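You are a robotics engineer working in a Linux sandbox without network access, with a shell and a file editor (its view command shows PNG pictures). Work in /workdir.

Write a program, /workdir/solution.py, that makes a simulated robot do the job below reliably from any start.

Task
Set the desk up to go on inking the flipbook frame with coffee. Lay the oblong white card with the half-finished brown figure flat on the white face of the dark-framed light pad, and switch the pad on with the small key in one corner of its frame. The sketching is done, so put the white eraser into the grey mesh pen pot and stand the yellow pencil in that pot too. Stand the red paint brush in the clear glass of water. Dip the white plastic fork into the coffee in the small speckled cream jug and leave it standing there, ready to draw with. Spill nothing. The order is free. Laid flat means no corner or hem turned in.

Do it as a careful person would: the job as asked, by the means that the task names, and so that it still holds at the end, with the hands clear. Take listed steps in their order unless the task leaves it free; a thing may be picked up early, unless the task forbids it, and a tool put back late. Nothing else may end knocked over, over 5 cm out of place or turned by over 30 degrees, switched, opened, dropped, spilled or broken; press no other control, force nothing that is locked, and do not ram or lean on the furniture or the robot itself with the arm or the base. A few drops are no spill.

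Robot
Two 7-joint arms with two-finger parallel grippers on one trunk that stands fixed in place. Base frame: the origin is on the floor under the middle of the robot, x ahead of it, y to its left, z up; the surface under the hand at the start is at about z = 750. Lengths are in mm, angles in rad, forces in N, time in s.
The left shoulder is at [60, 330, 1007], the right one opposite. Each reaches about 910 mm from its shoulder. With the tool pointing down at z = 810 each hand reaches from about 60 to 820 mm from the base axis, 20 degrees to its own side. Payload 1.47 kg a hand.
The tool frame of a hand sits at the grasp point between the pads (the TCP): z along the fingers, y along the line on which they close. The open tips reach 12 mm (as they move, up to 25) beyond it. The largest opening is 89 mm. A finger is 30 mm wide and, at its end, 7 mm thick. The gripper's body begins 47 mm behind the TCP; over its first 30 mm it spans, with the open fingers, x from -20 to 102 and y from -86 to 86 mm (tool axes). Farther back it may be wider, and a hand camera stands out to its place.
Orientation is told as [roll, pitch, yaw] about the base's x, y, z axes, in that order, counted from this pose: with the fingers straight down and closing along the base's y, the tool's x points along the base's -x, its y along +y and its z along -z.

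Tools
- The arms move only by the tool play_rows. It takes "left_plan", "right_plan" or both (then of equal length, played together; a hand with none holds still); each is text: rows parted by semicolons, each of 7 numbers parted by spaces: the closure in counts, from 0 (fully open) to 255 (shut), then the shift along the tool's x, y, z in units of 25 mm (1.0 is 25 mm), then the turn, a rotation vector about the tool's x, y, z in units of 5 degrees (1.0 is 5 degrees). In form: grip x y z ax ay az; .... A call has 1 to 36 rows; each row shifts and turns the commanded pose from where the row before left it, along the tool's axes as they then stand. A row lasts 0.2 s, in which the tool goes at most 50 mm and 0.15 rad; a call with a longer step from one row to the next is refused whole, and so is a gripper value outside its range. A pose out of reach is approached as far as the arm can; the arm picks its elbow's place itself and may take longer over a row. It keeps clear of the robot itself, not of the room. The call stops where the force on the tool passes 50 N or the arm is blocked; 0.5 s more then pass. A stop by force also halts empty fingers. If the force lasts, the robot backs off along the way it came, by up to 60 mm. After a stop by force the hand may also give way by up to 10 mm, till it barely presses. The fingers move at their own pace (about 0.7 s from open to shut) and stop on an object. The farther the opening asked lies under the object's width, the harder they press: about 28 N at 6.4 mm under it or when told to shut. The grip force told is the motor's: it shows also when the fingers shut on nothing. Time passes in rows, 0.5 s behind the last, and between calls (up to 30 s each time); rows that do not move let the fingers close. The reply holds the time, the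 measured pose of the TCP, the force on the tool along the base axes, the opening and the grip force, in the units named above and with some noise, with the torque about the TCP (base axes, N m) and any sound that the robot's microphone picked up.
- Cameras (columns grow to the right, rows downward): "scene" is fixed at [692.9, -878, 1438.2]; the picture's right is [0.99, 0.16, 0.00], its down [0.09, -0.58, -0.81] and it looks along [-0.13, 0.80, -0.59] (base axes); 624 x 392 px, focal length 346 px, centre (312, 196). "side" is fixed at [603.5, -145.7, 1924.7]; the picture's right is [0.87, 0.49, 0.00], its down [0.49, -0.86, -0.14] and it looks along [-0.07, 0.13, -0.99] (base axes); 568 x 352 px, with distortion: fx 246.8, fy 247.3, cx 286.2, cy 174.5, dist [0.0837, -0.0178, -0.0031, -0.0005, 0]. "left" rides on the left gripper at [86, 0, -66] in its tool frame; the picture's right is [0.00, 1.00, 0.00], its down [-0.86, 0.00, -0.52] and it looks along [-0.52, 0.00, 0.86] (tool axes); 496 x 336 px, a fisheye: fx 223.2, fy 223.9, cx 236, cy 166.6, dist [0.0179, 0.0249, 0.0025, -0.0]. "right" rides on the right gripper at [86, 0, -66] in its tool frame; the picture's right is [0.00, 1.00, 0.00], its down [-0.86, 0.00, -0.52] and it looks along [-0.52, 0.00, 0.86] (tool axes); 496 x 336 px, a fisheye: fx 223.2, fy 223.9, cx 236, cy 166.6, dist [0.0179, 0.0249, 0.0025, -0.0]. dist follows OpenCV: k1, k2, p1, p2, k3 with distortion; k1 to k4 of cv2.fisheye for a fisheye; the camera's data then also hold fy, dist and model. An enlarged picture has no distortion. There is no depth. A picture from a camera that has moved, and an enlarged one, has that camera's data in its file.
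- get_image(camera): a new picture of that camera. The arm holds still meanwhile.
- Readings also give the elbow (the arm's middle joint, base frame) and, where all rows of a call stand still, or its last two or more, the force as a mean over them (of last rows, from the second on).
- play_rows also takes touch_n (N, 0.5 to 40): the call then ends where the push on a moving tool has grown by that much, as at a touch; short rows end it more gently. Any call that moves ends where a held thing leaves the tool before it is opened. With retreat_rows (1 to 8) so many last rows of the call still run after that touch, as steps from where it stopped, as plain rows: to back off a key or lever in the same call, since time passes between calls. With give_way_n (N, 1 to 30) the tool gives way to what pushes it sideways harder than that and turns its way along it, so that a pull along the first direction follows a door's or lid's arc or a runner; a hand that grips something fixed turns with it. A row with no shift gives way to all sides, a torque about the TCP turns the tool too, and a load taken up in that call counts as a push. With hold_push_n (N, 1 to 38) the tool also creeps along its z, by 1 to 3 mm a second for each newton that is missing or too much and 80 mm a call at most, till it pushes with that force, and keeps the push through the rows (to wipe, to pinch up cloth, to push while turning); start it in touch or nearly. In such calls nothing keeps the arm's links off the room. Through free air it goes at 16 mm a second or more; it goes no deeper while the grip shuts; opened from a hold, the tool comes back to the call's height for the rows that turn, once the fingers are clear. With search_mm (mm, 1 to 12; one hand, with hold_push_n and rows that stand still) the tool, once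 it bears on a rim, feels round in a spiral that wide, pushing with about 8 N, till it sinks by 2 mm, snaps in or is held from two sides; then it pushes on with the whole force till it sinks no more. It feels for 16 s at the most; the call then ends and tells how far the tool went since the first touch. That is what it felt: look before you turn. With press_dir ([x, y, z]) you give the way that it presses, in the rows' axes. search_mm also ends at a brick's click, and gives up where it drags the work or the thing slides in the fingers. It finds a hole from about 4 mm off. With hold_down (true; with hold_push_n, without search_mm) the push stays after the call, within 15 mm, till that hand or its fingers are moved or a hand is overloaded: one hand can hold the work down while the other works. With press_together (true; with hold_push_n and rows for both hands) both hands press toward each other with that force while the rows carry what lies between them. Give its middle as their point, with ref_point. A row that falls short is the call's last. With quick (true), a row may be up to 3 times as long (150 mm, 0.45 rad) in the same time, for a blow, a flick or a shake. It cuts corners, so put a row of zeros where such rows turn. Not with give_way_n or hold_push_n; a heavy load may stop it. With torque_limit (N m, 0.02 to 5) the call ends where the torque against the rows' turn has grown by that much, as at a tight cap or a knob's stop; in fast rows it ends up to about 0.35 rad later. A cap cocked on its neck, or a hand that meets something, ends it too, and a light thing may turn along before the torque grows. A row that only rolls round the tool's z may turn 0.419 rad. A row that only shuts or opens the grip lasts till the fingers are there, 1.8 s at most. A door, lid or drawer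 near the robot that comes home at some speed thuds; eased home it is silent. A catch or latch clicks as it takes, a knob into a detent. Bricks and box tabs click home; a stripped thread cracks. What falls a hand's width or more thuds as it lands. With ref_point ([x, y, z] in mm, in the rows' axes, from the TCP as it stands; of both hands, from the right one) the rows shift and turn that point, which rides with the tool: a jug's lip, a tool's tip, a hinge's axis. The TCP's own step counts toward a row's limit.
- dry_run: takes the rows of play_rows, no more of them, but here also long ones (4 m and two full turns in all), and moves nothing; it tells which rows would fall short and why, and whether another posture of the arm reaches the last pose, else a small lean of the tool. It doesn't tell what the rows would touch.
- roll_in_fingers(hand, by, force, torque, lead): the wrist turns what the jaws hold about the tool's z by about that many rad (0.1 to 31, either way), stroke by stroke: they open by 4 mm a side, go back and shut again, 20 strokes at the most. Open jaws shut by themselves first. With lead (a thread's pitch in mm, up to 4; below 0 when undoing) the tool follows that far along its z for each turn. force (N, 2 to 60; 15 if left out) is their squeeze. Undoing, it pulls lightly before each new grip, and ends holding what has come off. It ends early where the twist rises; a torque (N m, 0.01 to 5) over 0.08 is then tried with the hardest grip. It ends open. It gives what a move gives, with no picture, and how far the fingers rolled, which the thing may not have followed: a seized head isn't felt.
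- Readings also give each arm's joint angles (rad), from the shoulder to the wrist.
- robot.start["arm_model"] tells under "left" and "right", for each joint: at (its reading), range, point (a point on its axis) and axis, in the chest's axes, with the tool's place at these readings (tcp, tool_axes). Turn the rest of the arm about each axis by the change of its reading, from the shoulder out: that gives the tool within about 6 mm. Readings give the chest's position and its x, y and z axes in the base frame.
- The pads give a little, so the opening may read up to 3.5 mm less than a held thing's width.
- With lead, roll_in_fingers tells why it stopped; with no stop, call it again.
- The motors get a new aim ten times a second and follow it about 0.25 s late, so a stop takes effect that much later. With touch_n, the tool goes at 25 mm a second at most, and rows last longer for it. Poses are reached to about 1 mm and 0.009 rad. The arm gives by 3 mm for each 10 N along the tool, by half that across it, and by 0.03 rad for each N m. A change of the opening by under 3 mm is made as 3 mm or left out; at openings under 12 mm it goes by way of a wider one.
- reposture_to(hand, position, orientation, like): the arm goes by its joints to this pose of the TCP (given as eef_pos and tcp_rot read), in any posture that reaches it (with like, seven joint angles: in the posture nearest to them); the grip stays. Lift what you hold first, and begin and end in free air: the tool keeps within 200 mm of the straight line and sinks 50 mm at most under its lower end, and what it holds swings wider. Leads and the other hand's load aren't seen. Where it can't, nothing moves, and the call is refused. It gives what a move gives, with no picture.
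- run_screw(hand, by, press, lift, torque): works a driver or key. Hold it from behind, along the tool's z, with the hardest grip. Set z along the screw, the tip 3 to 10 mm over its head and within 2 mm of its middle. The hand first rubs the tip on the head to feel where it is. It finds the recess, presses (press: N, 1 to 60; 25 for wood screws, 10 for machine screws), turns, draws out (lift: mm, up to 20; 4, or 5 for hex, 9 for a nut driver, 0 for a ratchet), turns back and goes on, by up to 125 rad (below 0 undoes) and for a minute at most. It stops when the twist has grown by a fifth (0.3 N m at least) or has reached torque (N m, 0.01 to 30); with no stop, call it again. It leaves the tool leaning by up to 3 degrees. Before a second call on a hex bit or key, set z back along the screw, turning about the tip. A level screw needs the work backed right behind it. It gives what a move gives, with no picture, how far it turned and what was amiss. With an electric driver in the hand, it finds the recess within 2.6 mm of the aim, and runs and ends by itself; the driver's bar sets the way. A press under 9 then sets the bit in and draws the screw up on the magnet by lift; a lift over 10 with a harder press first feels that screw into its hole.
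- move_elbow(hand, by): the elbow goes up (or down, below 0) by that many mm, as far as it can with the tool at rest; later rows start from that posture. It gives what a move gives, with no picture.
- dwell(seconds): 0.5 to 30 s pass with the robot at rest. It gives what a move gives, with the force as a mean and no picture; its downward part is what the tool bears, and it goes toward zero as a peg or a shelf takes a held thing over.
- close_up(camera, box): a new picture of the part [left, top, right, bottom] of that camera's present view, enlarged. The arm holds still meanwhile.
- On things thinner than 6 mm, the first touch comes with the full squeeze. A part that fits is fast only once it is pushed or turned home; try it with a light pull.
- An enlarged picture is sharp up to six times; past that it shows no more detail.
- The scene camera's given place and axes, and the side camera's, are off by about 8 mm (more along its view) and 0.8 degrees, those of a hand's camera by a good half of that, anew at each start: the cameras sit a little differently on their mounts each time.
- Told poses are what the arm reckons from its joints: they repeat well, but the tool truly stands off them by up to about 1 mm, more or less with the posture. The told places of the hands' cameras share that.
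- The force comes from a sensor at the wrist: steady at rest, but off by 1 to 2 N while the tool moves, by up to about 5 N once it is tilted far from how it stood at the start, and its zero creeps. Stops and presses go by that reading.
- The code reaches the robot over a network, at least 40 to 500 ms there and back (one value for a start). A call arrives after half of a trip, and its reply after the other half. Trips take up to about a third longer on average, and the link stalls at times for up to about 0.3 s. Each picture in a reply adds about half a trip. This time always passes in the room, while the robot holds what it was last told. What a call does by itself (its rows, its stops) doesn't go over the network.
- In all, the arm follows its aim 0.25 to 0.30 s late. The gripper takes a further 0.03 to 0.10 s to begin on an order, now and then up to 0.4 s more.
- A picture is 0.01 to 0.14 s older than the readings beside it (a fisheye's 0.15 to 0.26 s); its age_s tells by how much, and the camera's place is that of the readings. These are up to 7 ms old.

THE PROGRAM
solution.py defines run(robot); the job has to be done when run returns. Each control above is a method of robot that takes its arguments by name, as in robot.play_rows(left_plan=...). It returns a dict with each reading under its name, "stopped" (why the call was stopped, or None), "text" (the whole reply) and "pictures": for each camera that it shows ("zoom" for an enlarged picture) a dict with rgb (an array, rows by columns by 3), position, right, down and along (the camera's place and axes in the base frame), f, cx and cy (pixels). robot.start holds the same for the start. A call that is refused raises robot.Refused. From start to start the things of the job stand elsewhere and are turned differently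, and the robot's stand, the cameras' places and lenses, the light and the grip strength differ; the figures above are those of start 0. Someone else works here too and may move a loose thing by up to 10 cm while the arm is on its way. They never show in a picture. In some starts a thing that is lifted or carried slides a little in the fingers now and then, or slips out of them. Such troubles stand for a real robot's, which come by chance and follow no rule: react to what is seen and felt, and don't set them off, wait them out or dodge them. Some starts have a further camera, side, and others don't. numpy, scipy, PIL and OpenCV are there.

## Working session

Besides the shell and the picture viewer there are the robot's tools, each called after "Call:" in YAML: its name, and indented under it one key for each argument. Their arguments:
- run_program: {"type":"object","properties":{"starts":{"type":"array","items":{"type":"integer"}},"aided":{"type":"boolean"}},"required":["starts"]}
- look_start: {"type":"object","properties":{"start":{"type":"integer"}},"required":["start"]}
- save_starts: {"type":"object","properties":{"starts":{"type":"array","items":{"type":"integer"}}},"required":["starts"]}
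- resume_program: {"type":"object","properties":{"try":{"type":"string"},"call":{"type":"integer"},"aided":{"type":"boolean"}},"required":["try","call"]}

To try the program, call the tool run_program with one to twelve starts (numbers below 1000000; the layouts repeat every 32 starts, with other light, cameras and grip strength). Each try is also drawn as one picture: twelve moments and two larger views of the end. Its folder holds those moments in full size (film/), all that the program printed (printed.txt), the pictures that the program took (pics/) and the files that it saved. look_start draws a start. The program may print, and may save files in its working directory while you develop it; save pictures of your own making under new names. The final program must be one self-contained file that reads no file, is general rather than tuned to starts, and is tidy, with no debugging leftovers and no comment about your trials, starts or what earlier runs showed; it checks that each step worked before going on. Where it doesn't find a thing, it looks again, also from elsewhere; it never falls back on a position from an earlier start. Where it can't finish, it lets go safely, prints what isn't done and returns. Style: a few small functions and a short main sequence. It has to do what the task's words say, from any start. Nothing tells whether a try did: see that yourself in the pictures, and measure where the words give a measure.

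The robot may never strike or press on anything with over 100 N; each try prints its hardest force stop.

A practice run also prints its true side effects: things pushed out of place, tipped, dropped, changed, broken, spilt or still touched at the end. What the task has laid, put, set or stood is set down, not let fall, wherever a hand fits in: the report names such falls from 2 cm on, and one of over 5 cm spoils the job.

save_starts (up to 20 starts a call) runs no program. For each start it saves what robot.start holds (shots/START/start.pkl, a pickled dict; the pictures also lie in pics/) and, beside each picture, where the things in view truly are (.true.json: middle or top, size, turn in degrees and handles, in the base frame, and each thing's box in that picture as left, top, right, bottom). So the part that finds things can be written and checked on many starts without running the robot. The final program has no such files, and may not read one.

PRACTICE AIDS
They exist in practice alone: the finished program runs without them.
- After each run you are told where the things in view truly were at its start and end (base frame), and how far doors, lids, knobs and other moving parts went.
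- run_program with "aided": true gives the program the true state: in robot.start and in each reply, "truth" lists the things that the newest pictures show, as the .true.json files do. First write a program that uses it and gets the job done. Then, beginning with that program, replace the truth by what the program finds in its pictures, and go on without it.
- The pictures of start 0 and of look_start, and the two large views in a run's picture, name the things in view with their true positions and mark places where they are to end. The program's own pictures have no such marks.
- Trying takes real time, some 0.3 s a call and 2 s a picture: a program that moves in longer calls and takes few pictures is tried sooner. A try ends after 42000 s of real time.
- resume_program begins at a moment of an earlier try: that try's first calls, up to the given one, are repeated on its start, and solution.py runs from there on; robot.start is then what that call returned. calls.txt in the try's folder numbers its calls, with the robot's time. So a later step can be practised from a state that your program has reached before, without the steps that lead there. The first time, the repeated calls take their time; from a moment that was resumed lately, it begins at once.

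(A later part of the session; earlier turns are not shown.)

Call:
run_program:
  starts: [82,83,84,85,86,87]

```text
start 82: the program ran to its end; ended at 545 s after 327 calls; force stops 0; side effects: none; picture: runs/040_start82/film.png
truly, at the start (base frame, mm): half-inked card middle [660.0, -70.0, 750.0], its own corners [[612.0, 6.0, 750.0], [612.0, -146.0, 750.0], [708.0, -146.0, 750.0], [708.0, 6.0, 750.0]], 100% lying open; light pad face top [725.0, 170.0, 759.0], turned -90.0 degrees; eraser middle [383.0, -216.0, 755.0], turned -84.0 degrees; pen pot middle [569.0, 120.0, 799.0], turned -17.0 degrees; pencil middle [469.0, 59.0, 754.0], turned 95.0 degrees; paint brush middle [806.0, -403.0, 753.0], turned -44.0 degrees; rinsing glass middle [567.0, -382.0, 796.0], turned -94.0 degrees; stained plastic fork middle [519.0, -252.0, 756.0], turned -109.0 degrees; small coffee jug middle [776.0, -75.0, 790.0], turned 6.0 degrees
truly, at the end (base frame, mm): half-inked card middle [725.0, 169.0, 759.0], its own corners [[676.0, 245.0, 759.0], [676.0, 93.0, 759.0], [773.0, 93.0, 759.0], [773.0, 245.0, 759.0]], 100% lying open; light pad face top [725.0, 170.0, 759.0], turned -90.0 degrees; light pad power key middle [803.0, 67.0, 759.0], slid to -0.0 (shut 0.0, open 2.0); eraser middle [564.0, 130.0, 770.0], turned -88.0 degrees; pen pot middle [566.0, 120.0, 799.0], turned -17.0 degrees; pencil middle [553.0, 108.0, 828.0], turned 43.0 degrees; paint brush middle [557.0, -406.0, 834.0], turned -120.0 degrees; rinsing glass middle [567.0, -382.0, 796.0], turned -94.0 degrees; stained plastic fork middle [778.0, -86.0, 822.0], turned -30.0 degrees; small coffee jug middle [776.0, -75.0, 790.0], turned 6.0 degrees
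truly, parts that move: lens flap turns from 0 (shut) to 150 (open) degrees: 0 at the start, 0 to 0 on the way, 0 at the end; shutter button slides from 0 (shut) to 3 (open) mm: -0 at the start, -0 to -0 on the way, -0 at the end; camera power dial turns from 0 (shut) to 60 (open) degrees: 0 at the start, 0 to 0 on the way, 0 at the end; camera carriage slides from -160 (shut) to 40 (open) mm: -0.1 at the start, -0.1 to -0.1 on the way, -0.1 at the end; light pad power key slides from 0 (shut) to 2 (open) mm: -0 at the start, -0 to 0.9 on the way, -0 at the end; key lamp switch turns from -8 (shut) to 8 (open) degrees: 8 at the start, 8 to 8 on the way, 8 at the end; green clip tab turns from 0 (shut) to 32 (open) degrees: -0 at the start, -0 to -0 on the way, -0 at the end; dial turns from 0 (shut) to 355 (open) degrees: 0 at the start, 0 to 0 on the way, 0 at the end

start 83: the program ran to its end; ended at 543 s after 278 calls; force stops 0; side effects: none; picture: runs/040_start83/film.png
truly, at the start (base frame, mm): half-inked card middle [610.0, -70.0, 750.0], its own corners [[562.0, 6.0, 750.0], [562.0, -146.0, 750.0], [658.0, -146.0, 750.0], [658.0, 6.0, 750.0]], 100% lying open; light pad face top [675.0, 170.0, 759.0], turned -90.0 degrees; eraser middle [518.0, -46.0, 755.0], turned -156.0 degrees; pen pot middle [598.0, 384.0, 799.0], turned -9.0 degrees; pencil middle [471.0, 45.0, 754.0], turned 147.0 degrees; paint brush middle [671.0, -476.0, 753.0], turned 70.0 degrees; rinsing glass middle [475.0, -486.0, 796.0], turned 132.0 degrees; stained plastic fork middle [385.0, -304.0, 756.0], turned -6.0 degrees; small coffee jug middle [734.0, -166.0, 790.0], turned -71.0 degrees; light pad middle [675.0, 170.0, 754.0], turned -90.0 degrees
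truly, at the end (base frame, mm): half-inked card middle [678.0, 170.0, 759.0], its own corners [[630.0, 246.0, 759.0], [630.0, 93.0, 759.0], [726.0, 93.0, 759.0], [726.0, 246.0, 759.0]], 100% lying open; light pad face top [675.0, 170.0, 759.0], turned -90.0 degrees; light pad power key middle [753.0, 67.0, 759.0], slid to -0.0 (shut 0.0, open 2.0); eraser middle [590.0, 378.0, 759.0], turned -146.0 degrees; pen pot middle [598.0, 384.0, 799.0], turned -10.0 degrees; pencil middle [599.0, 399.0, 825.0], turned 91.0 degrees; paint brush middle [499.0, -476.0, 834.0], turned 30.0 degrees; rinsing glass middle [475.0, -486.0, 796.0], turned 132.0 degrees; stained plastic fork middle [745.0, -163.0, 822.0], turned -31.0 degrees; small coffee jug middle [734.0, -166.0, 790.0], turned -71.0 degrees
truly, parts that move: lens flap turns from 0 (shut) to 150 (open) degrees: 0 at the start, 0 to 0 on the way, 0 at the end; camera power dial turns from 0 (shut) to 60 (open) degrees: 0 at the start, 0 to 0 on the way, 0 at the end; camera carriage slides from -160 (shut) to 40 (open) mm: -0.1 at the start, -0.1 to -0.1 on the way, -0.1 at the end; key lamp switch turns from -8 (shut) to 8 (open) degrees: 8 at the start, 8 to 8 on the way, 8 at the end; light pad power key slides from 0 (shut) to 2 (open) mm: -0 at the start, -0 to 0.8 on the way, -0 at the end; green clip tab turns from 0 (shut) to 32 (open) degrees: -0 at the start, -0 to -0 on the way, -0 at the end; desk fan speed dial turns from 0 (shut) to 120 (open) degrees: 0 at the start, 0 to 0 on the way, 0 at the end; dial turns from 0 (shut) to 355 (open) degrees: 0 at the start, 0 to 0 on the way, 0 at the end

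start 84: the program ran to its end; ended at 515 s after 294 calls; force stops 0; side effects: none; picture: runs/040_start84/film.png
truly, at the start (base frame, mm): half-inked card middle [660.0, 30.0, 750.0], its own corners [[612.0, 106.0, 750.0], [612.0, -46.0, 750.0], [708.0, -46.0, 750.0], [708.0, 106.0, 750.0]], 100% lying open; light pad face top [725.0, 270.0, 759.0], turned -90.0 degrees; eraser middle [532.0, 66.0, 755.0], turned 127.0 degrees; pen pot middle [425.0, 538.0, 799.0], turned -147.0 degrees; pencil middle [390.0, -30.0, 754.0], turned -118.0 degrees; paint brush middle [918.0, -279.0, 753.0], turned 26.0 degrees; rinsing glass middle [739.0, -390.0, 796.0], turned -132.0 degrees; stained plastic fork middle [580.0, -83.0, 756.0], turned 87.0 degrees; small coffee jug middle [762.0, -103.0, 790.0], turned 34.0 degrees; light pad middle [725.0, 270.0, 754.0], turned -90.0 degrees
truly, at the end (base frame, mm): half-inked card middle [728.0, 270.0, 759.0], its own corners [[680.0, 346.0, 759.0], [679.0, 194.0, 759.0], [776.0, 193.0, 759.0], [776.0, 346.0, 759.0]], 100% lying open; light pad face top [725.0, 270.0, 759.0], turned -90.0 degrees; light pad power key middle [803.0, 167.0, 759.0], slid to -0.0 (shut 0.0, open 2.0); eraser middle [421.0, 546.0, 759.0], turned 109.0 degrees; pen pot middle [423.0, 536.0, 799.0], turned -147.0 degrees; pencil middle [426.0, 553.0, 828.0], turned -111.0 degrees; paint brush middle [753.0, -368.0, 835.0], turned 62.0 degrees; rinsing glass middle [739.0, -390.0, 796.0], turned -132.0 degrees; stained plastic fork middle [766.0, -104.0, 822.0], turned 29.0 degrees; small coffee jug middle [761.0, -104.0, 790.0], turned 33.0 degrees
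truly, parts that move: lens flap turns from 0 (shut) to 150 (open) degrees: 0 at the start, 0 to 0 on the way, 0 at the end; camera power dial turns from 0 (shut) to 60 (open) degrees: 0 at the start, 0 to 0 on the way, 0 at the end; camera carriage slides from -160 (shut) to 40 (open) mm: -0.1 at the start, -0.1 to -0.1 on the way, -0.1 at the end; light pad power key slides from 0 (shut) to 2 (open) mm: -0 at the start, -0 to 0.9 on the way, -0 at the end; key lamp switch turns from -8 (shut) to 8 (open) degrees: 8 at the start, 8 to 8 on the way, 8 at the end; desk fan vanes turns from 0 (shut) to 180 (open) degrees: 0 at the start, 0 to 0 on the way, 0 at the end; green clip tab turns from 0 (shut) to 32 (open) degrees: -0 at the start, -0 to -0 on the way, -0 at the end; dial turns from 0 (shut) to 355 (open) degrees: 0 at the start, 0 to 0 on the way, 0 at the end

start 85: the program ran to its end; ended at 490 s after 274 calls; force stops 0; side effects: none; picture: runs/040_start85/film.png
truly, at the start (base frame, mm): half-inked card middle [710.0, -20.0, 750.0], its own corners [[662.0, 56.0, 750.0], [662.0, -96.0, 750.0], [758.0, -96.0, 750.0], [758.0, 56.0, 750.0]], 100% lying open; light pad face top [775.0, 220.0, 759.0], turned -90.0 degrees; eraser middle [633.0, 123.0, 755.0], turned 160.0 degrees; pen pot middle [565.0, 297.0, 799.0], turned -7.0 degrees; pencil middle [591.0, 193.0, 754.0], turned -177.0 degrees; paint brush middle [692.0, -211.0, 753.0], turned 86.0 degrees; rinsing glass middle [558.0, -551.0, 796.0], turned -6.0 degrees; stained plastic fork middle [477.0, -289.0, 756.0], turned -112.0 degrees; small coffee jug middle [933.0, -327.0, 790.0], turned 88.0 degrees
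truly, at the end (base frame, mm): half-inked card middle [778.0, 218.0, 759.0], its own corners [[725.0, 291.0, 759.0], [734.0, 139.0, 759.0], [830.0, 145.0, 759.0], [821.0, 297.0, 759.0]], 100% lying open; light pad face top [775.0, 220.0, 759.0], turned -90.0 degrees; light pad power key middle [853.0, 117.0, 759.0], slid to -0.0 (shut 0.0, open 2.0); eraser middle [555.0, 304.0, 772.0], turned 125.0 degrees; pen pot middle [562.0, 295.0, 799.0], turned -8.0 degrees; pencil middle [559.0, 280.0, 825.0], turned -103.0 degrees; paint brush middle [554.0, -525.0, 834.0], turned 90.0 degrees; rinsing glass middle [558.0, -551.0, 796.0], turned -6.0 degrees; stained plastic fork middle [922.0, -335.0, 825.0], turned 149.0 degrees; small coffee jug middle [933.0, -327.0, 790.0], turned 88.0 degrees
truly, parts that move: lens flap turns from 0 (shut) to 150 (open) degrees: 0 at the start, 0 to 0 on the way, 0 at the end; camera carriage slides from -160 (shut) to 40 (open) mm: -0.1 at the start, -0.1 to -0.1 on the way, -0.1 at the end; light pad power key slides from 0 (shut) to 2 (open) mm: -0 at the start, -0 to 1 on the way, -0 at the end; key lamp switch turns from -8 (shut) to 8 (open) degrees: 8 at the start, 8 to 8 on the way, 8 at the end; dial turns from 0 (shut) to 355 (open) degrees: 0 at the start, 0 to 0 on the way, 0 at the end; green clip tab turns from 0 (shut) to 32 (open) degrees: -0 at the start, -0 to -0 on the way, -0 at the end
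Setback: stopped in row 28 (left hand): the held thing left the tool; the commanded pose is now the measured one

start 86: the program ran to its end; ended at 685 s after 350 calls; force stops 0; side effects: none; picture: runs/040_start86/film.png
truly, at the start (base frame, mm): half-inked card middle [510.0, -70.0, 750.0], its own corners [[463.0, 7.0, 750.0], [461.0, -146.0, 750.0], [558.0, -146.0, 750.0], [559.0, 6.0, 750.0]], 100% lying open; light pad face top [575.0, 170.0, 759.0], turned -90.0 degrees; eraser middle [269.0, 84.0, 755.0], turned 12.0 degrees; pen pot middle [413.0, 359.0, 799.0], turned -57.0 degrees; pencil middle [439.0, 26.0, 754.0], turned 114.0 degrees; paint brush middle [853.0, -415.0, 753.0], turned 63.0 degrees; rinsing glass middle [370.0, -309.0, 796.0], turned 85.0 degrees; stained plastic fork middle [591.0, -95.0, 756.0], turned 27.0 degrees; small coffee jug middle [557.0, -286.0, 790.0], turned 132.0 degrees; light pad middle [575.0, 170.0, 754.0], turned -90.0 degrees
truly, at the end (base frame, mm): half-inked card middle [577.0, 170.0, 759.0], its own corners [[529.0, 246.0, 759.0], [528.0, 94.0, 759.0], [624.0, 94.0, 759.0], [625.0, 246.0, 759.0]], 100% lying open; light pad face top [575.0, 170.0, 759.0], turned -90.0 degrees; light pad power key middle [653.0, 67.0, 759.0], slid to -0.0 (shut 0.0, open 2.0); eraser middle [421.0, 362.0, 759.0], turned 34.0 degrees; pen pot middle [413.0, 357.0, 799.0], turned -56.0 degrees; pencil middle [409.0, 372.0, 825.0], turned 102.0 degrees; paint brush middle [374.0, -282.0, 834.0], turned 91.0 degrees; rinsing glass middle [370.0, -309.0, 796.0], turned 85.0 degrees; stained plastic fork middle [583.0, -287.0, 822.0], turned 31.0 degrees; small coffee jug middle [557.0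, -286.0, 790.0], turned 132.0 degrees; camera power dial middle [722.0, 478.0, 1165.0], turned to 0.0 degrees (shut 0.0, open 60.0); lens flap middle [717.0, 450.0, 1081.0], turned to 0.0 degrees (shut 0.0, open 150.0); camera carriage middle [758.0, 449.0, 1131.0], slid to -0.1 (shut -160.0, open 40.0); paper napkin middle [520.0, -700.0, 750.0], its own corners [[443.0, -650.0, 750.0], [470.0, -777.0, 750.0], [597.0, -750.0, 751.0], [570.0, -623.0, 751.0]], 100% lying open
truly, parts that move: green clip tab turns from 0 (shut) to 32 (open) degrees: -0 at the start, -0 to -0 on the way, -0 at the end; lens flap turns from 0 (shut) to 150 (open) degrees: 0 at the start, 0 to 0 on the way, 0 at the end; light pad power key slides from 0 (shut) to 2 (open) mm: -0 at the start, -0 to 1 on the way, -0 at the end; camera power dial turns from 0 (shut) to 60 (open) degrees: 0 at the start, 0 to 0 on the way, 0 at the end; camera carriage slides from -160 (shut) to 40 (open) mm: -0.1 at the start, -0.1 to -0.1 on the way, -0.1 at the end; fill lamp switch turns from -8 (shut) to 8 (open) degrees: 8 at the start, 8 to 8 on the way, 8 at the end; key lamp switch turns from -8 (shut) to 8 (open) degrees: 8 at the start, 8 to 8 on the way, 8 at the end; dial turns from 0 (shut) to 355 (open) degrees: 0 at the start, 0 to 0 on the way, 0 at the end

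start 87: the program ran to its end; ended at 533 s after 329 calls; force stops 0; side effects: none; picture: runs/040_start87/film.png
truly, at the start (base frame, mm): half-inked card middle [610.0, -20.0, 750.0], its own corners [[562.0, 56.0, 750.0], [562.0, -96.0, 750.0], [658.0, -96.0, 750.0], [658.0, 56.0, 750.0]], 100% lying open; light pad face top [675.0, 220.0, 759.0], turned -90.0 degrees; eraser middle [335.0, -18.0, 755.0], turned 110.0 degrees; pen pot middle [645.0, 414.0, 799.0], turned -105.0 degrees; pencil middle [437.0, 90.0, 754.0], turned 99.0 degrees; paint brush middle [776.0, -337.0, 753.0], turned -112.0 degrees; rinsing glass middle [493.0, -416.0, 796.0], turned -125.0 degrees; stained plastic fork middle [477.0, -113.0, 756.0], turned 98.0 degrees; small coffee jug middle [650.0, -177.0, 790.0], turned 160.0 degrees
truly, at the end (base frame, mm): half-inked card middle [678.0, 220.0, 759.0], its own corners [[630.0, 297.0, 759.0], [630.0, 144.0, 759.0], [726.0, 144.0, 759.0], [726.0, 297.0, 759.0]], 100% lying open; light pad face top [675.0, 220.0, 759.0], turned -90.0 degrees; light pad power key middle [753.0, 117.0, 759.0], slid to -0.0 (shut 0.0, open 2.0); eraser middle [648.0, 407.0, 759.0], turned 118.0 degrees; pen pot middle [642.0, 415.0, 799.0], turned -105.0 degrees; pencil middle [654.0, 402.0, 828.0], turned 123.0 degrees; paint brush middle [506.0, -438.0, 835.0], turned -57.0 degrees; rinsing glass middle [493.0, -416.0, 796.0], turned -125.0 degrees; stained plastic fork middle [681.0, -173.0, 822.0], turned 29.0 degrees; small coffee jug middle [650.0, -177.0, 790.0], turned 160.0 degrees
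truly, parts that move: lens flap turns from 0 (shut) to 150 (open) degrees: 0 at the start, 0 to 0 on the way, 0 at the end; shutter button slides from 0 (shut) to 3 (open) mm: -0 at the start, -0 to -0 on the way, -0 at the end; camera power dial turns from 0 (shut) to 60 (open) degrees: 0 at the start, 0 to 0 on the way, 0 at the end; camera carriage slides from -160 (shut) to 40 (open) mm: -0.1 at the start, -0.1 to -0.1 on the way, -0.1 at the end; light pad power key slides from 0 (shut) to 2 (open) mm: -0 at the start, -0 to 1 on the way, -0 at the end; key lamp switch turns from -8 (shut) to 8 (open) degrees: 8 at the start, 8 to 8 on the way, 8 at the end; green clip tab turns from 0 (shut) to 32 (open) degrees: -0 at the start, -0 to -0 on the way, -0 at the end; fill lamp switch turns from -8 (shut) to 8 (open) degrees: 8 at the start, 8 to 8 on the way, 8 at the end
```

```bash
cd /workdir; cp solution.py /tmp/sol_040.py; cp -r src /tmp/src_040; cat dev/ends.py; python dev/ends.py 040; ls runs/040_start82/film
```

```text
import sys,glob,cv2,numpy as np
ims=[]
for r in sorted(sum((glob.glob(f'/workdir/runs/{a}*') for a in sys.argv[1:]),[])):
    F=sorted(glob.glob(r+'/film/*.png'))
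    if not F: continue
    im=cv2.imread(r+'/film.png'); h,w=im.shape[:2]
    print(r,im.shape,[f.split('/')[-1] for f in F[-3:]]) if not ims else 0
    im=cv2.imread(F[-1]); im=cv2.resize(im,(660,im.shape[0]*660//im.shape[1]),interpolation=cv2.INTER_AREA); cv2.putText(im,r.split('_')[-1],(5,20),0,.7,(0,255,0),2); ims.append(im)
while len(ims)%3: ims.append(ims[0]*0)
cv2.imwrite('/workdir/view/a.png',np.vstack([np.hstack(ims[k:k+3]) for k in range(0,len(ims),3)]))
/workdir/runs/040_start82 (1000, 1280, 3) ['09_374s.png', '10_445s.png', '11_545s.png']
00_0s.png
01_25s.png
02_68s.png
03_93s.png
04_122s.png
05_163s.png
06_192s.png
07_243s.png
08_301s.png
09_374s.png
10_445s.png
11_545s.png
```

View /workdir/view/a.png

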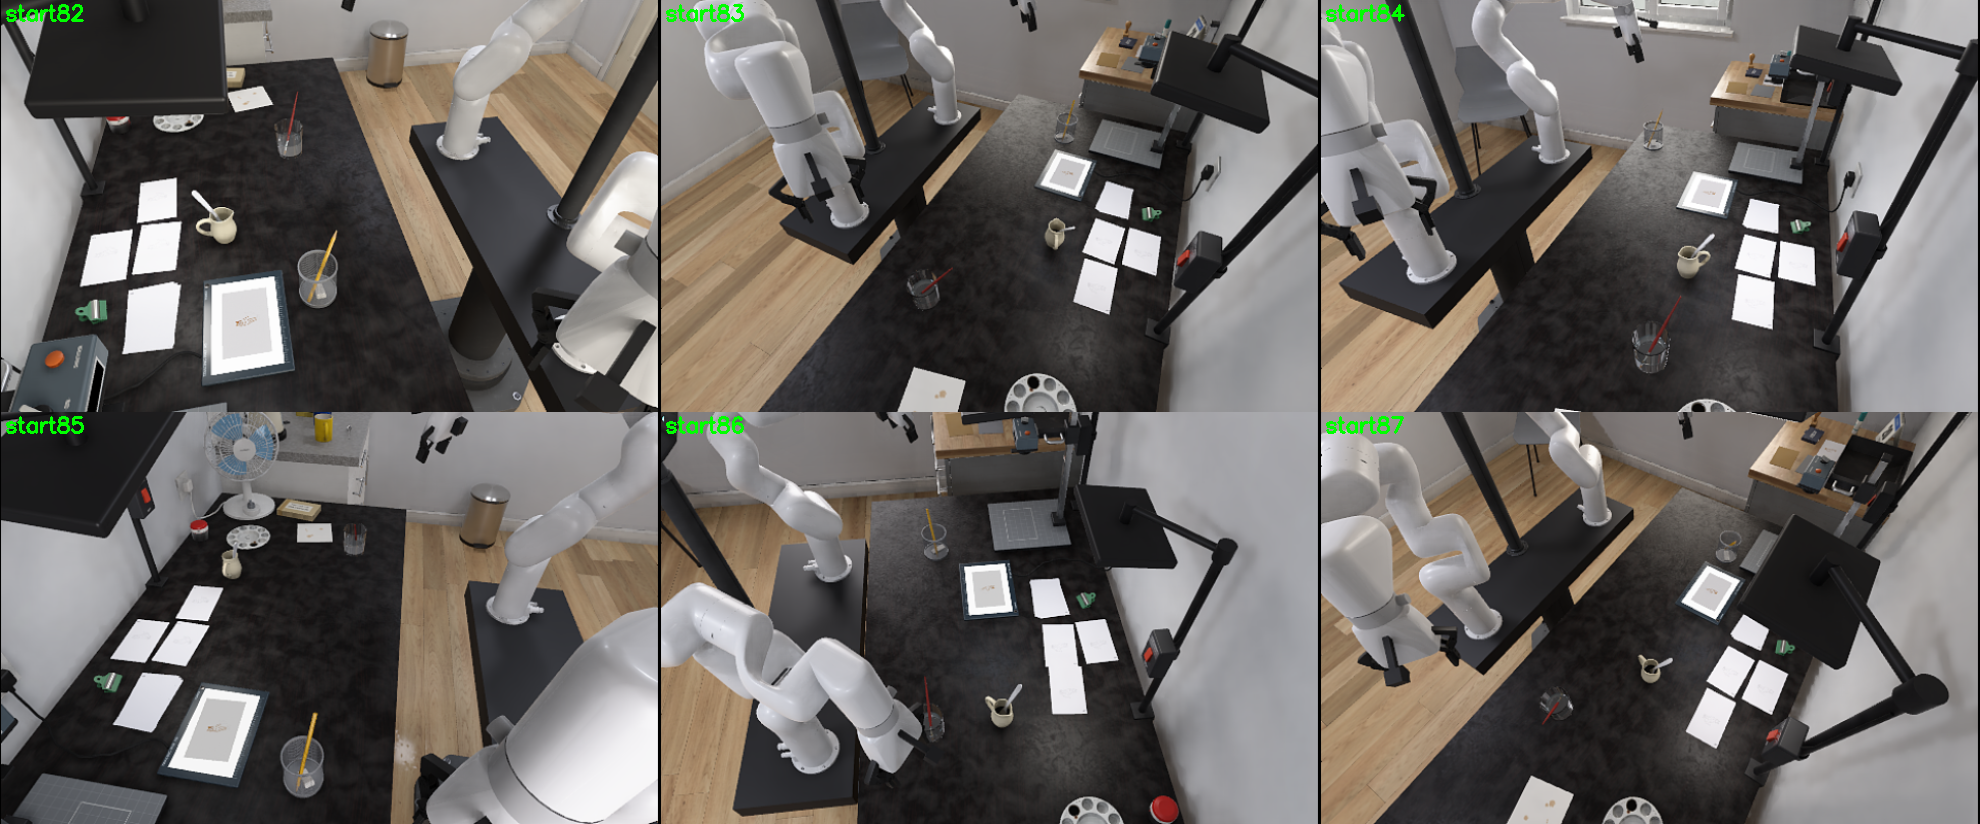

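Call:
run_program:
  starts: [88,89,90,91,92,93]

```text
start 88: the program ran to its end; ended at 633 s after 347 calls; force stops 0; side effects: none; picture: runs/041_start88/film.png
truly, at the start (base frame, mm): half-inked card middle [610.0, -20.0, 750.0], its own corners [[562.0, 56.0, 750.0], [562.0, -96.0, 750.0], [658.0, -96.0, 750.0], [658.0, 56.0, 750.0]], 100% lying open; light pad face top [675.0, 220.0, 759.0], turned -90.0 degrees; eraser middle [414.0, 6.0, 755.0], turned 27.0 degrees; pen pot middle [500.0, 274.0, 799.0], turned -75.0 degrees; pencil middle [554.0, -202.0, 754.0], turned -117.0 degrees; paint brush middle [608.0, -326.0, 753.0], turned 2.0 degrees; rinsing glass middle [626.0, -505.0, 796.0], turned -151.0 degrees; stained plastic fork middle [340.0, -309.0, 756.0], turned -138.0 degrees; small coffee jug middle [692.0, -201.0, 790.0], turned -83.0 degrees; light pad middle [675.0, 220.0, 754.0], turned -90.0 degrees
truly, at the end (base frame, mm): half-inked card middle [675.0, 219.0, 759.0], its own corners [[624.0, 293.0, 759.0], [629.0, 141.0, 759.0], [726.0, 144.0, 759.0], [720.0, 297.0, 759.0]], 100% lying open; light pad face top [675.0, 220.0, 759.0], turned -90.0 degrees; light pad power key middle [753.0, 117.0, 759.0], slid to -0.0 (shut 0.0, open 2.0); eraser middle [509.0, 278.0, 759.0], turned 31.0 degrees; pen pot middle [500.0, 273.0, 799.0], turned -75.0 degrees; pencil middle [503.0, 290.0, 828.0], turned -104.0 degrees; paint brush middle [652.0, -506.0, 834.0], turned 0.0 degrees; rinsing glass middle [626.0, -505.0, 796.0], turned -151.0 degrees; stained plastic fork middle [699.0, -202.0, 822.0], turned -61.0 degrees; small coffee jug middle [692.0, -201.0, 790.0], turned -83.0 degrees
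truly, parts that move: lens flap turns from 0 (shut) to 150 (open) degrees: 0 at the start, 0 to 0 on the way, 0 at the end; shutter button slides from 0 (shut) to 3 (open) mm: -0 at the start, -0 to -0 on the way, -0 at the end; camera power dial turns from 0 (shut) to 60 (open) degrees: 0 at the start, 0 to 0 on the way, 0 at the end; camera carriage slides from -160 (shut) to 40 (open) mm: -0.1 at the start, -0.1 to -0.1 on the way, -0.1 at the end; light pad power key slides from 0 (shut) to 2 (open) mm: -0 at the start, -0 to 0.9 on the way, -0 at the end; key lamp switch turns from -8 (shut) to 8 (open) degrees: 8 at the start, 8 to 8 on the way, 8 at the end; desk fan vanes turns from 0 (shut) to 180 (open) degrees: 0 at the start, 0 to 0 on the way, 0 at the end; green clip tab turns from 0 (shut) to 32 (open) degrees: -0 at the start, -0 to -0 on the way, -0 at the end
Setback: the fork is not in the fingers
Setback: stopped in row 10 (right hand): the held thing left the tool; the commanded pose is now the measured one

start 89: the program ran to its end; ended at 508 s after 324 calls; force stops 0; side effects: none; picture: runs/041_start89/film.png
truly, at the start (base frame, mm): half-inked card middle [660.0, 30.0, 750.0], its own corners [[611.0, 106.0, 750.0], [612.0, -46.0, 750.0], [708.0, -46.0, 750.0], [708.0, 107.0, 750.0]], 100% lying open; light pad face top [725.0, 270.0, 759.0], turned -90.0 degrees; eraser middle [462.0, -118.0, 755.0], turned -150.0 degrees; pen pot middle [543.0, 239.0, 799.0], turned -32.0 degrees; pencil middle [455.0, 19.0, 754.0], turned 78.0 degrees; paint brush middle [669.0, -372.0, 753.0], turned -36.0 degrees; rinsing glass middle [512.0, -515.0, 796.0], turned 3.0 degrees; stained plastic fork middle [714.0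, 40.0, 756.0], turned -20.0 degrees; small coffee jug middle [777.0, -124.0, 790.0], turned 63.0 degrees
truly, at the end (base frame, mm): half-inked card middle [726.0, 269.0, 759.0], its own corners [[680.0, 346.0, 759.0], [676.0, 194.0, 759.0], [772.0, 191.0, 759.0], [776.0, 343.0, 759.0]], 100% lying open; light pad face top [725.0, 270.0, 759.0], turned -90.0 degrees; light pad power key middle [803.0, 167.0, 759.0], slid to -0.0 (shut 0.0, open 2.0); eraser middle [534.0, 236.0, 759.0], turned -156.0 degrees; pen pot middle [542.0, 240.0, 799.0], turned -32.0 degrees; pencil middle [544.0, 222.0, 828.0], turned 86.0 degrees; paint brush middle [506.0, -541.0, 834.0], turned -93.0 degrees; rinsing glass middle [512.0, -515.0, 796.0], turned 3.0 degrees; stained plastic fork middle [786.0, -148.0, 822.0], turned -31.0 degrees; small coffee jug middle [777.0, -124.0, 790.0], turned 63.0 degrees
truly, parts that move: light pad power key slides from 0 (shut) to 2 (open) mm: -0 at the start, -0 to 0.9 on the way, -0 at the end; lens flap turns from 0 (shut) to 150 (open) degrees: 0 at the start, 0 to 0 on the way, 0 at the end; shutter button slides from 0 (shut) to 3 (open) mm: -0 at the start, -0 to -0 on the way, -0 at the end; camera power dial turns from 0 (shut) to 60 (open) degrees: 0 at the start, 0 to 0 on the way, 0 at the end; camera carriage slides from -160 (shut) to 40 (open) mm: -0.1 at the start, -0.1 to -0.1 on the way, -0.1 at the end; key lamp switch turns from -8 (shut) to 8 (open) degrees: 8 at the start, 8 to 8 on the way, 8 at the end; green clip tab turns from 0 (shut) to 32 (open) degrees: -0 at the start, -0 to -0 on the way, -0 at the end; desk fan speed dial turns from 0 (shut) to 120 (open) degrees: 0 at the start, 0 to 0 on the way, 0 at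 the end

start 90: the program ran to its end; ended at 609 s after 304 calls; force stops 0; side effects: none; picture: runs/041_start90/film.png
truly, at the start (base frame, mm): half-inked card middle [660.0, -20.0, 750.0], its own corners [[612.0, 56.0, 750.0], [612.0, -96.0, 750.0], [708.0, -96.0, 750.0], [708.0, 56.0, 750.0]], 100% lying open; light pad face top [725.0, 220.0, 759.0], turned -90.0 degrees; eraser middle [566.0, -120.0, 755.0], turned -174.0 degrees; pen pot middle [637.0, 433.0, 799.0], turned 144.0 degrees; pencil middle [445.0, 22.0, 754.0], turned -23.0 degrees; paint brush middle [669.0, -411.0, 753.0], turned 50.0 degrees; rinsing glass middle [438.0, -174.0, 796.0], turned -7.0 degrees; stained plastic fork middle [476.0, -376.0, 756.0], turned -53.0 degrees; small coffee jug middle [732.0, -162.0, 790.0], turned -152.0 degrees
truly, at the end (base frame, mm): half-inked card middle [727.0, 219.0, 759.0], its own corners [[678.0, 295.0, 759.0], [679.0, 143.0, 759.0], [775.0, 143.0, 759.0], [775.0, 295.0, 759.0]], 100% lying open; light pad face top [725.0, 220.0, 759.0], turned -90.0 degrees; light pad power key middle [803.0, 117.0, 759.0], slid to -0.0 (shut 0.0, open 2.0); eraser middle [636.0, 442.0, 759.0], turned -89.0 degrees; pen pot middle [636.0, 432.0, 799.0], turned 143.0 degrees; pencil middle [642.0, 415.0, 828.0], turned 119.0 degrees; paint brush middle [448.0, -150.0, 835.0], turned 59.0 degrees; rinsing glass middle [438.0, -174.0, 796.0], turned -7.0 degrees; stained plastic fork middle [761.0, -165.0, 822.0], turned -32.0 degrees; small coffee jug middle [732.0, -162.0, 790.0], turned -152.0 degrees
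truly, parts that move: light pad power key slides from 0 (shut) to 2 (open) mm: -0 at the start, -0 to 1 on the way, -0 at the end; lens flap turns from 0 (shut) to 150 (open) degrees: 0 at the start, 0 to 0 on the way, 0 at the end; shutter button slides from 0 (shut) to 3 (open) mm: -0 at the start, -0 to -0 on the way, -0 at the end; camera power dial turns from 0 (shut) to 60 (open) degrees: 0 at the start, 0 to 0 on the way, 0 at the end; camera carriage slides from -160 (shut) to 40 (open) mm: -0.1 at the start, -0.1 to -0.1 on the way, -0.1 at the end; key lamp switch turns from -8 (shut) to 8 (open) degrees: 8 at the start, 8 to 8 on the way, 8 at the end; green clip tab turns from 0 (shut) to 32 (open) degrees: -0 at the start, -0 to -0 on the way, -0 at the end; dial turns from 0 (shut) to 355 (open) degrees: 0 at the start, 0 to 0 on the way, 0 at the end

start 91: the program ran to its end; ended at 670 s after 332 calls; force stops 0; side effects: none; picture: runs/041_start91/film.png
truly, at the start (base frame, mm): half-inked card middle [660.0, 30.0, 750.0], its own corners [[612.0, 106.0, 750.0], [612.0, -46.0, 750.0], [708.0, -46.0, 750.0], [708.0, 106.0, 750.0]], 100% lying open; light pad face top [725.0, 270.0, 759.0], turned -90.0 degrees; eraser middle [450.0, -54.0, 755.0], turned -160.0 degrees; pen pot middle [398.0, 271.0, 799.0], turned -94.0 degrees; pencil middle [528.0, 110.0, 754.0], turned -38.0 degrees; paint brush middle [700.0, -325.0, 753.0], turned 26.0 degrees; rinsing glass middle [569.0, -73.0, 796.0], turned -8.0 degrees; stained plastic fork middle [391.0, -200.0, 755.0], turned -168.0 degrees; small coffee jug middle [803.0, -121.0, 790.0], turned 47.0 degrees
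truly, at the end (base frame, mm): half-inked card middle [724.0, 268.0, 759.0], its own corners [[674.0, 343.0, 759.0], [678.0, 191.0, 759.0], [774.0, 193.0, 759.0], [770.0, 346.0, 759.0]], 100% lying open; light pad face top [725.0, 270.0, 759.0], turned -90.0 degrees; light pad power key middle [803.0, 167.0, 759.0], slid to -0.0 (shut 0.0, open 2.0); eraser middle [398.0, 260.0, 772.0], turned -92.0 degrees; pen pot middle [398.0, 270.0, 799.0], turned -94.0 degrees; pencil middle [386.0, 283.0, 828.0], turned -43.0 degrees; paint brush middle [556.0, -50.0, 834.0], turned 120.0 degrees; rinsing glass middle [569.0, -73.0, 796.0], turned -8.0 degrees; stained plastic fork middle [802.0, -115.0, 822.0], turned 63.0 degrees; small coffee jug middle [803.0, -121.0, 790.0], turned 47.0 degrees
truly, parts that move: light pad power key slides from 0 (shut) to 2 (open) mm: -0 at the start, -0 to 1 on the way, -0 at the end; lens flap turns from 0 (shut) to 150 (open) degrees: 0 at the start, 0 to 0 on the way, 0 at the end; camera power dial turns from 0 (shut) to 60 (open) degrees: 0 at the start, 0 to 0 on the way, 0 at the end; camera carriage slides from -160 (shut) to 40 (open) mm: -0.1 at the start, -0.1 to -0.1 on the way, -0.1 at the end; key lamp switch turns from -8 (shut) to 8 (open) degrees: 8 at the start, 8 to 8 on the way, 8 at the end; green clip tab turns from 0 (shut) to 32 (open) degrees: -0 at the start, -0 to -0 on the way, -0 at the end; dial turns from 0 (shut) to 355 (open) degrees: 0 at the start, 0 to 0 on the way, 0 at the end; desk fan speed dial turns from 0 (shut) to 120 (open) degrees: 0 at the start, 0 to 0 on the way, 0 at the end
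Setback: stopped in row 1 (right hand): the held thing left the tool; the commanded pose is now the measured one

start 92: the program ran to its end; ended at 615 s after 307 calls; force stops 0; side effects: none; picture: runs/041_start92/film.png
truly, at the start (base frame, mm): half-inked card middle [710.0, -20.0, 750.0], its own corners [[662.0, 56.0, 750.0], [662.0, -96.0, 750.0], [758.0, -96.0, 750.0], [758.0, 56.0, 750.0]], 100% lying open; light pad face top [775.0, 220.0, 759.0], turned -90.0 degrees; eraser middle [445.0, 123.0, 755.0], turned -92.0 degrees; pen pot middle [519.0, 221.0, 799.0], turned -156.0 degrees; pencil middle [668.0, -208.0, 754.0], turned -80.0 degrees; paint brush middle [844.0, -309.0, 753.0], turned -139.0 degrees; rinsing glass middle [460.0, -214.0, 796.0], turned -96.0 degrees; stained plastic fork middle [458.0, -342.0, 756.0], turned -121.0 degrees; small coffee jug middle [833.0, -5.0, 790.0], turned 146.0 degrees
truly, at the end (base frame, mm): half-inked card middle [780.0, 219.0, 759.0], its own corners [[726.0, 291.0, 759.0], [738.0, 139.0, 759.0], [834.0, 146.0, 759.0], [822.0, 298.0, 759.0]], 100% lying open; light pad face top [775.0, 220.0, 759.0], turned -90.0 degrees; light pad power key middle [853.0, 117.0, 759.0], slid to -0.0 (shut 0.0, open 2.0); eraser middle [517.0, 210.0, 759.0], turned -82.0 degrees; pen pot middle [515.0, 220.0, 799.0], turned -156.0 degrees; pencil middle [527.0, 233.0, 828.0], turned -124.0 degrees; paint brush middle [469.0, -239.0, 834.0], turned -62.0 degrees; rinsing glass middle [460.0, -214.0, 796.0], turned -96.0 degrees; stained plastic fork middle [865.0, -15.0, 822.0], turned -1.0 degrees; small coffee jug middle [833.0, -5.0, 790.0], turned 146.0 degrees
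truly, parts that move: lens flap turns from 0 (shut) to 150 (open) degrees: 0 at the start, 0 to 0 on the way, 0 at the end; camera power dial turns from 0 (shut) to 60 (open) degrees: 0 at the start, 0 to 0 on the way, 0 at the end; camera carriage slides from -160 (shut) to 40 (open) mm: -0.1 at the start, -0.1 to -0.1 on the way, -0.1 at the end; light pad power key slides from 0 (shut) to 2 (open) mm: -0 at the start, -0 to 0.8 on the way, -0 at the end; green clip tab turns from 0 (shut) to 32 (open) degrees: -0 at the start, -0 to -0 on the way, -0 at the end; key lamp switch turns from -8 (shut) to 8 (open) degrees: 8 at the start, 8 to 8 on the way, 8 at the end; dial turns from 0 (shut) to 355 (open) degrees: 0 at the start, 0 to 0 on the way, 0 at the end
Setback: stopped in row 12 (right hand): the held thing left the tool; the commanded pose is now the measured one

start 93: the program ran to its end; ended at 638 s after 401 calls; force stops 0; side effects: none; picture: runs/041_start93/film.png
truly, at the start (base frame, mm): half-inked card middle [660.0, 30.0, 750.0], its own corners [[612.0, 106.0, 750.0], [612.0, -46.0, 750.0], [708.0, -46.0, 750.0], [708.0, 106.0, 750.0]], 100% lying open; light pad face top [725.0, 270.0, 759.0], turned -90.0 degrees; eraser middle [356.0, -4.0, 755.0], turned -27.0 degrees; pen pot middle [590.0, 123.0, 799.0], turned 176.0 degrees; pencil middle [434.0, 201.0, 754.0], turned -19.0 degrees; paint brush middle [727.0, -292.0, 753.0], turned 24.0 degrees; rinsing glass middle [445.0, -451.0, 796.0], turned 109.0 degrees; stained plastic fork middle [768.0, 80.0, 756.0], turned 55.0 degrees; small coffee jug middle [771.0, -38.0, 790.0], turned 1.0 degrees
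truly, at the end (base frame, mm): half-inked card middle [724.0, 270.0, 759.0], its own corners [[675.0, 346.0, 759.0], [676.0, 194.0, 759.0], [773.0, 194.0, 759.0], [772.0, 347.0, 759.0]], 100% lying open; light pad face top [725.0, 270.0, 759.0], turned -90.0 degrees; light pad power key middle [803.0, 167.0, 759.0], slid to -0.0 (shut 0.0, open 2.0); eraser middle [570.0, 146.0, 759.0], turned 127.0 degrees; pen pot middle [576.0, 139.0, 799.0], turned 173.0 degrees; pencil middle [572.0, 156.0, 828.0], turned -75.0 degrees; paint brush middle [448.0, -425.0, 834.0], turned 90.0 degrees; rinsing glass middle [445.0, -451.0, 796.0], turned 109.0 degrees; stained plastic fork middle [772.0, -48.0, 822.0], turned -31.0 degrees; small coffee jug middle [771.0, -38.0, 790.0], turned 1.0 degrees
truly, parts that move: light pad power key slides from 0 (shut) to 2 (open) mm: -0 at the start, -0 to 0.9 on the way, -0 at the end; lens flap turns from 0 (shut) to 150 (open) degrees: 0 at the start, 0 to 0 on the way, 0 at the end; shutter button slides from 0 (shut) to 3 (open) mm: -0 at the start, -0 to -0 on the way, -0 at the end; camera power dial turns from 0 (shut) to 60 (open) degrees: 0 at the start, 0 to 0 on the way, 0 at the end; camera carriage slides from -160 (shut) to 40 (open) mm: -0.1 at the start, -0.1 to -0.1 on the way, -0.1 at the end; key lamp switch turns from -8 (shut) to 8 (open) degrees: 8 at the start, 8 to 8 on the way, 8 at the end; green clip tab turns from 0 (shut) to 32 (open) degrees: -0 at the start, -0 to -0 on the way, -0 at the end; dial turns from 0 (shut) to 355 (open) degrees: 0 at the start, 0 to 0 on the way, 0 at the end
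Setback: stopped in row 10 (left hand): the held thing left the tool; the commanded pose is now the measured one
```

```bash
cd /workdir; python dev/ends.py 041; cmp solution.py /tmp/sol_040.py && echo same
```

```text
/workdir/runs/041_start88 (1000, 1280, 3) ['09_432s.png', '10_533s.png', '11_633s.png']
same
```

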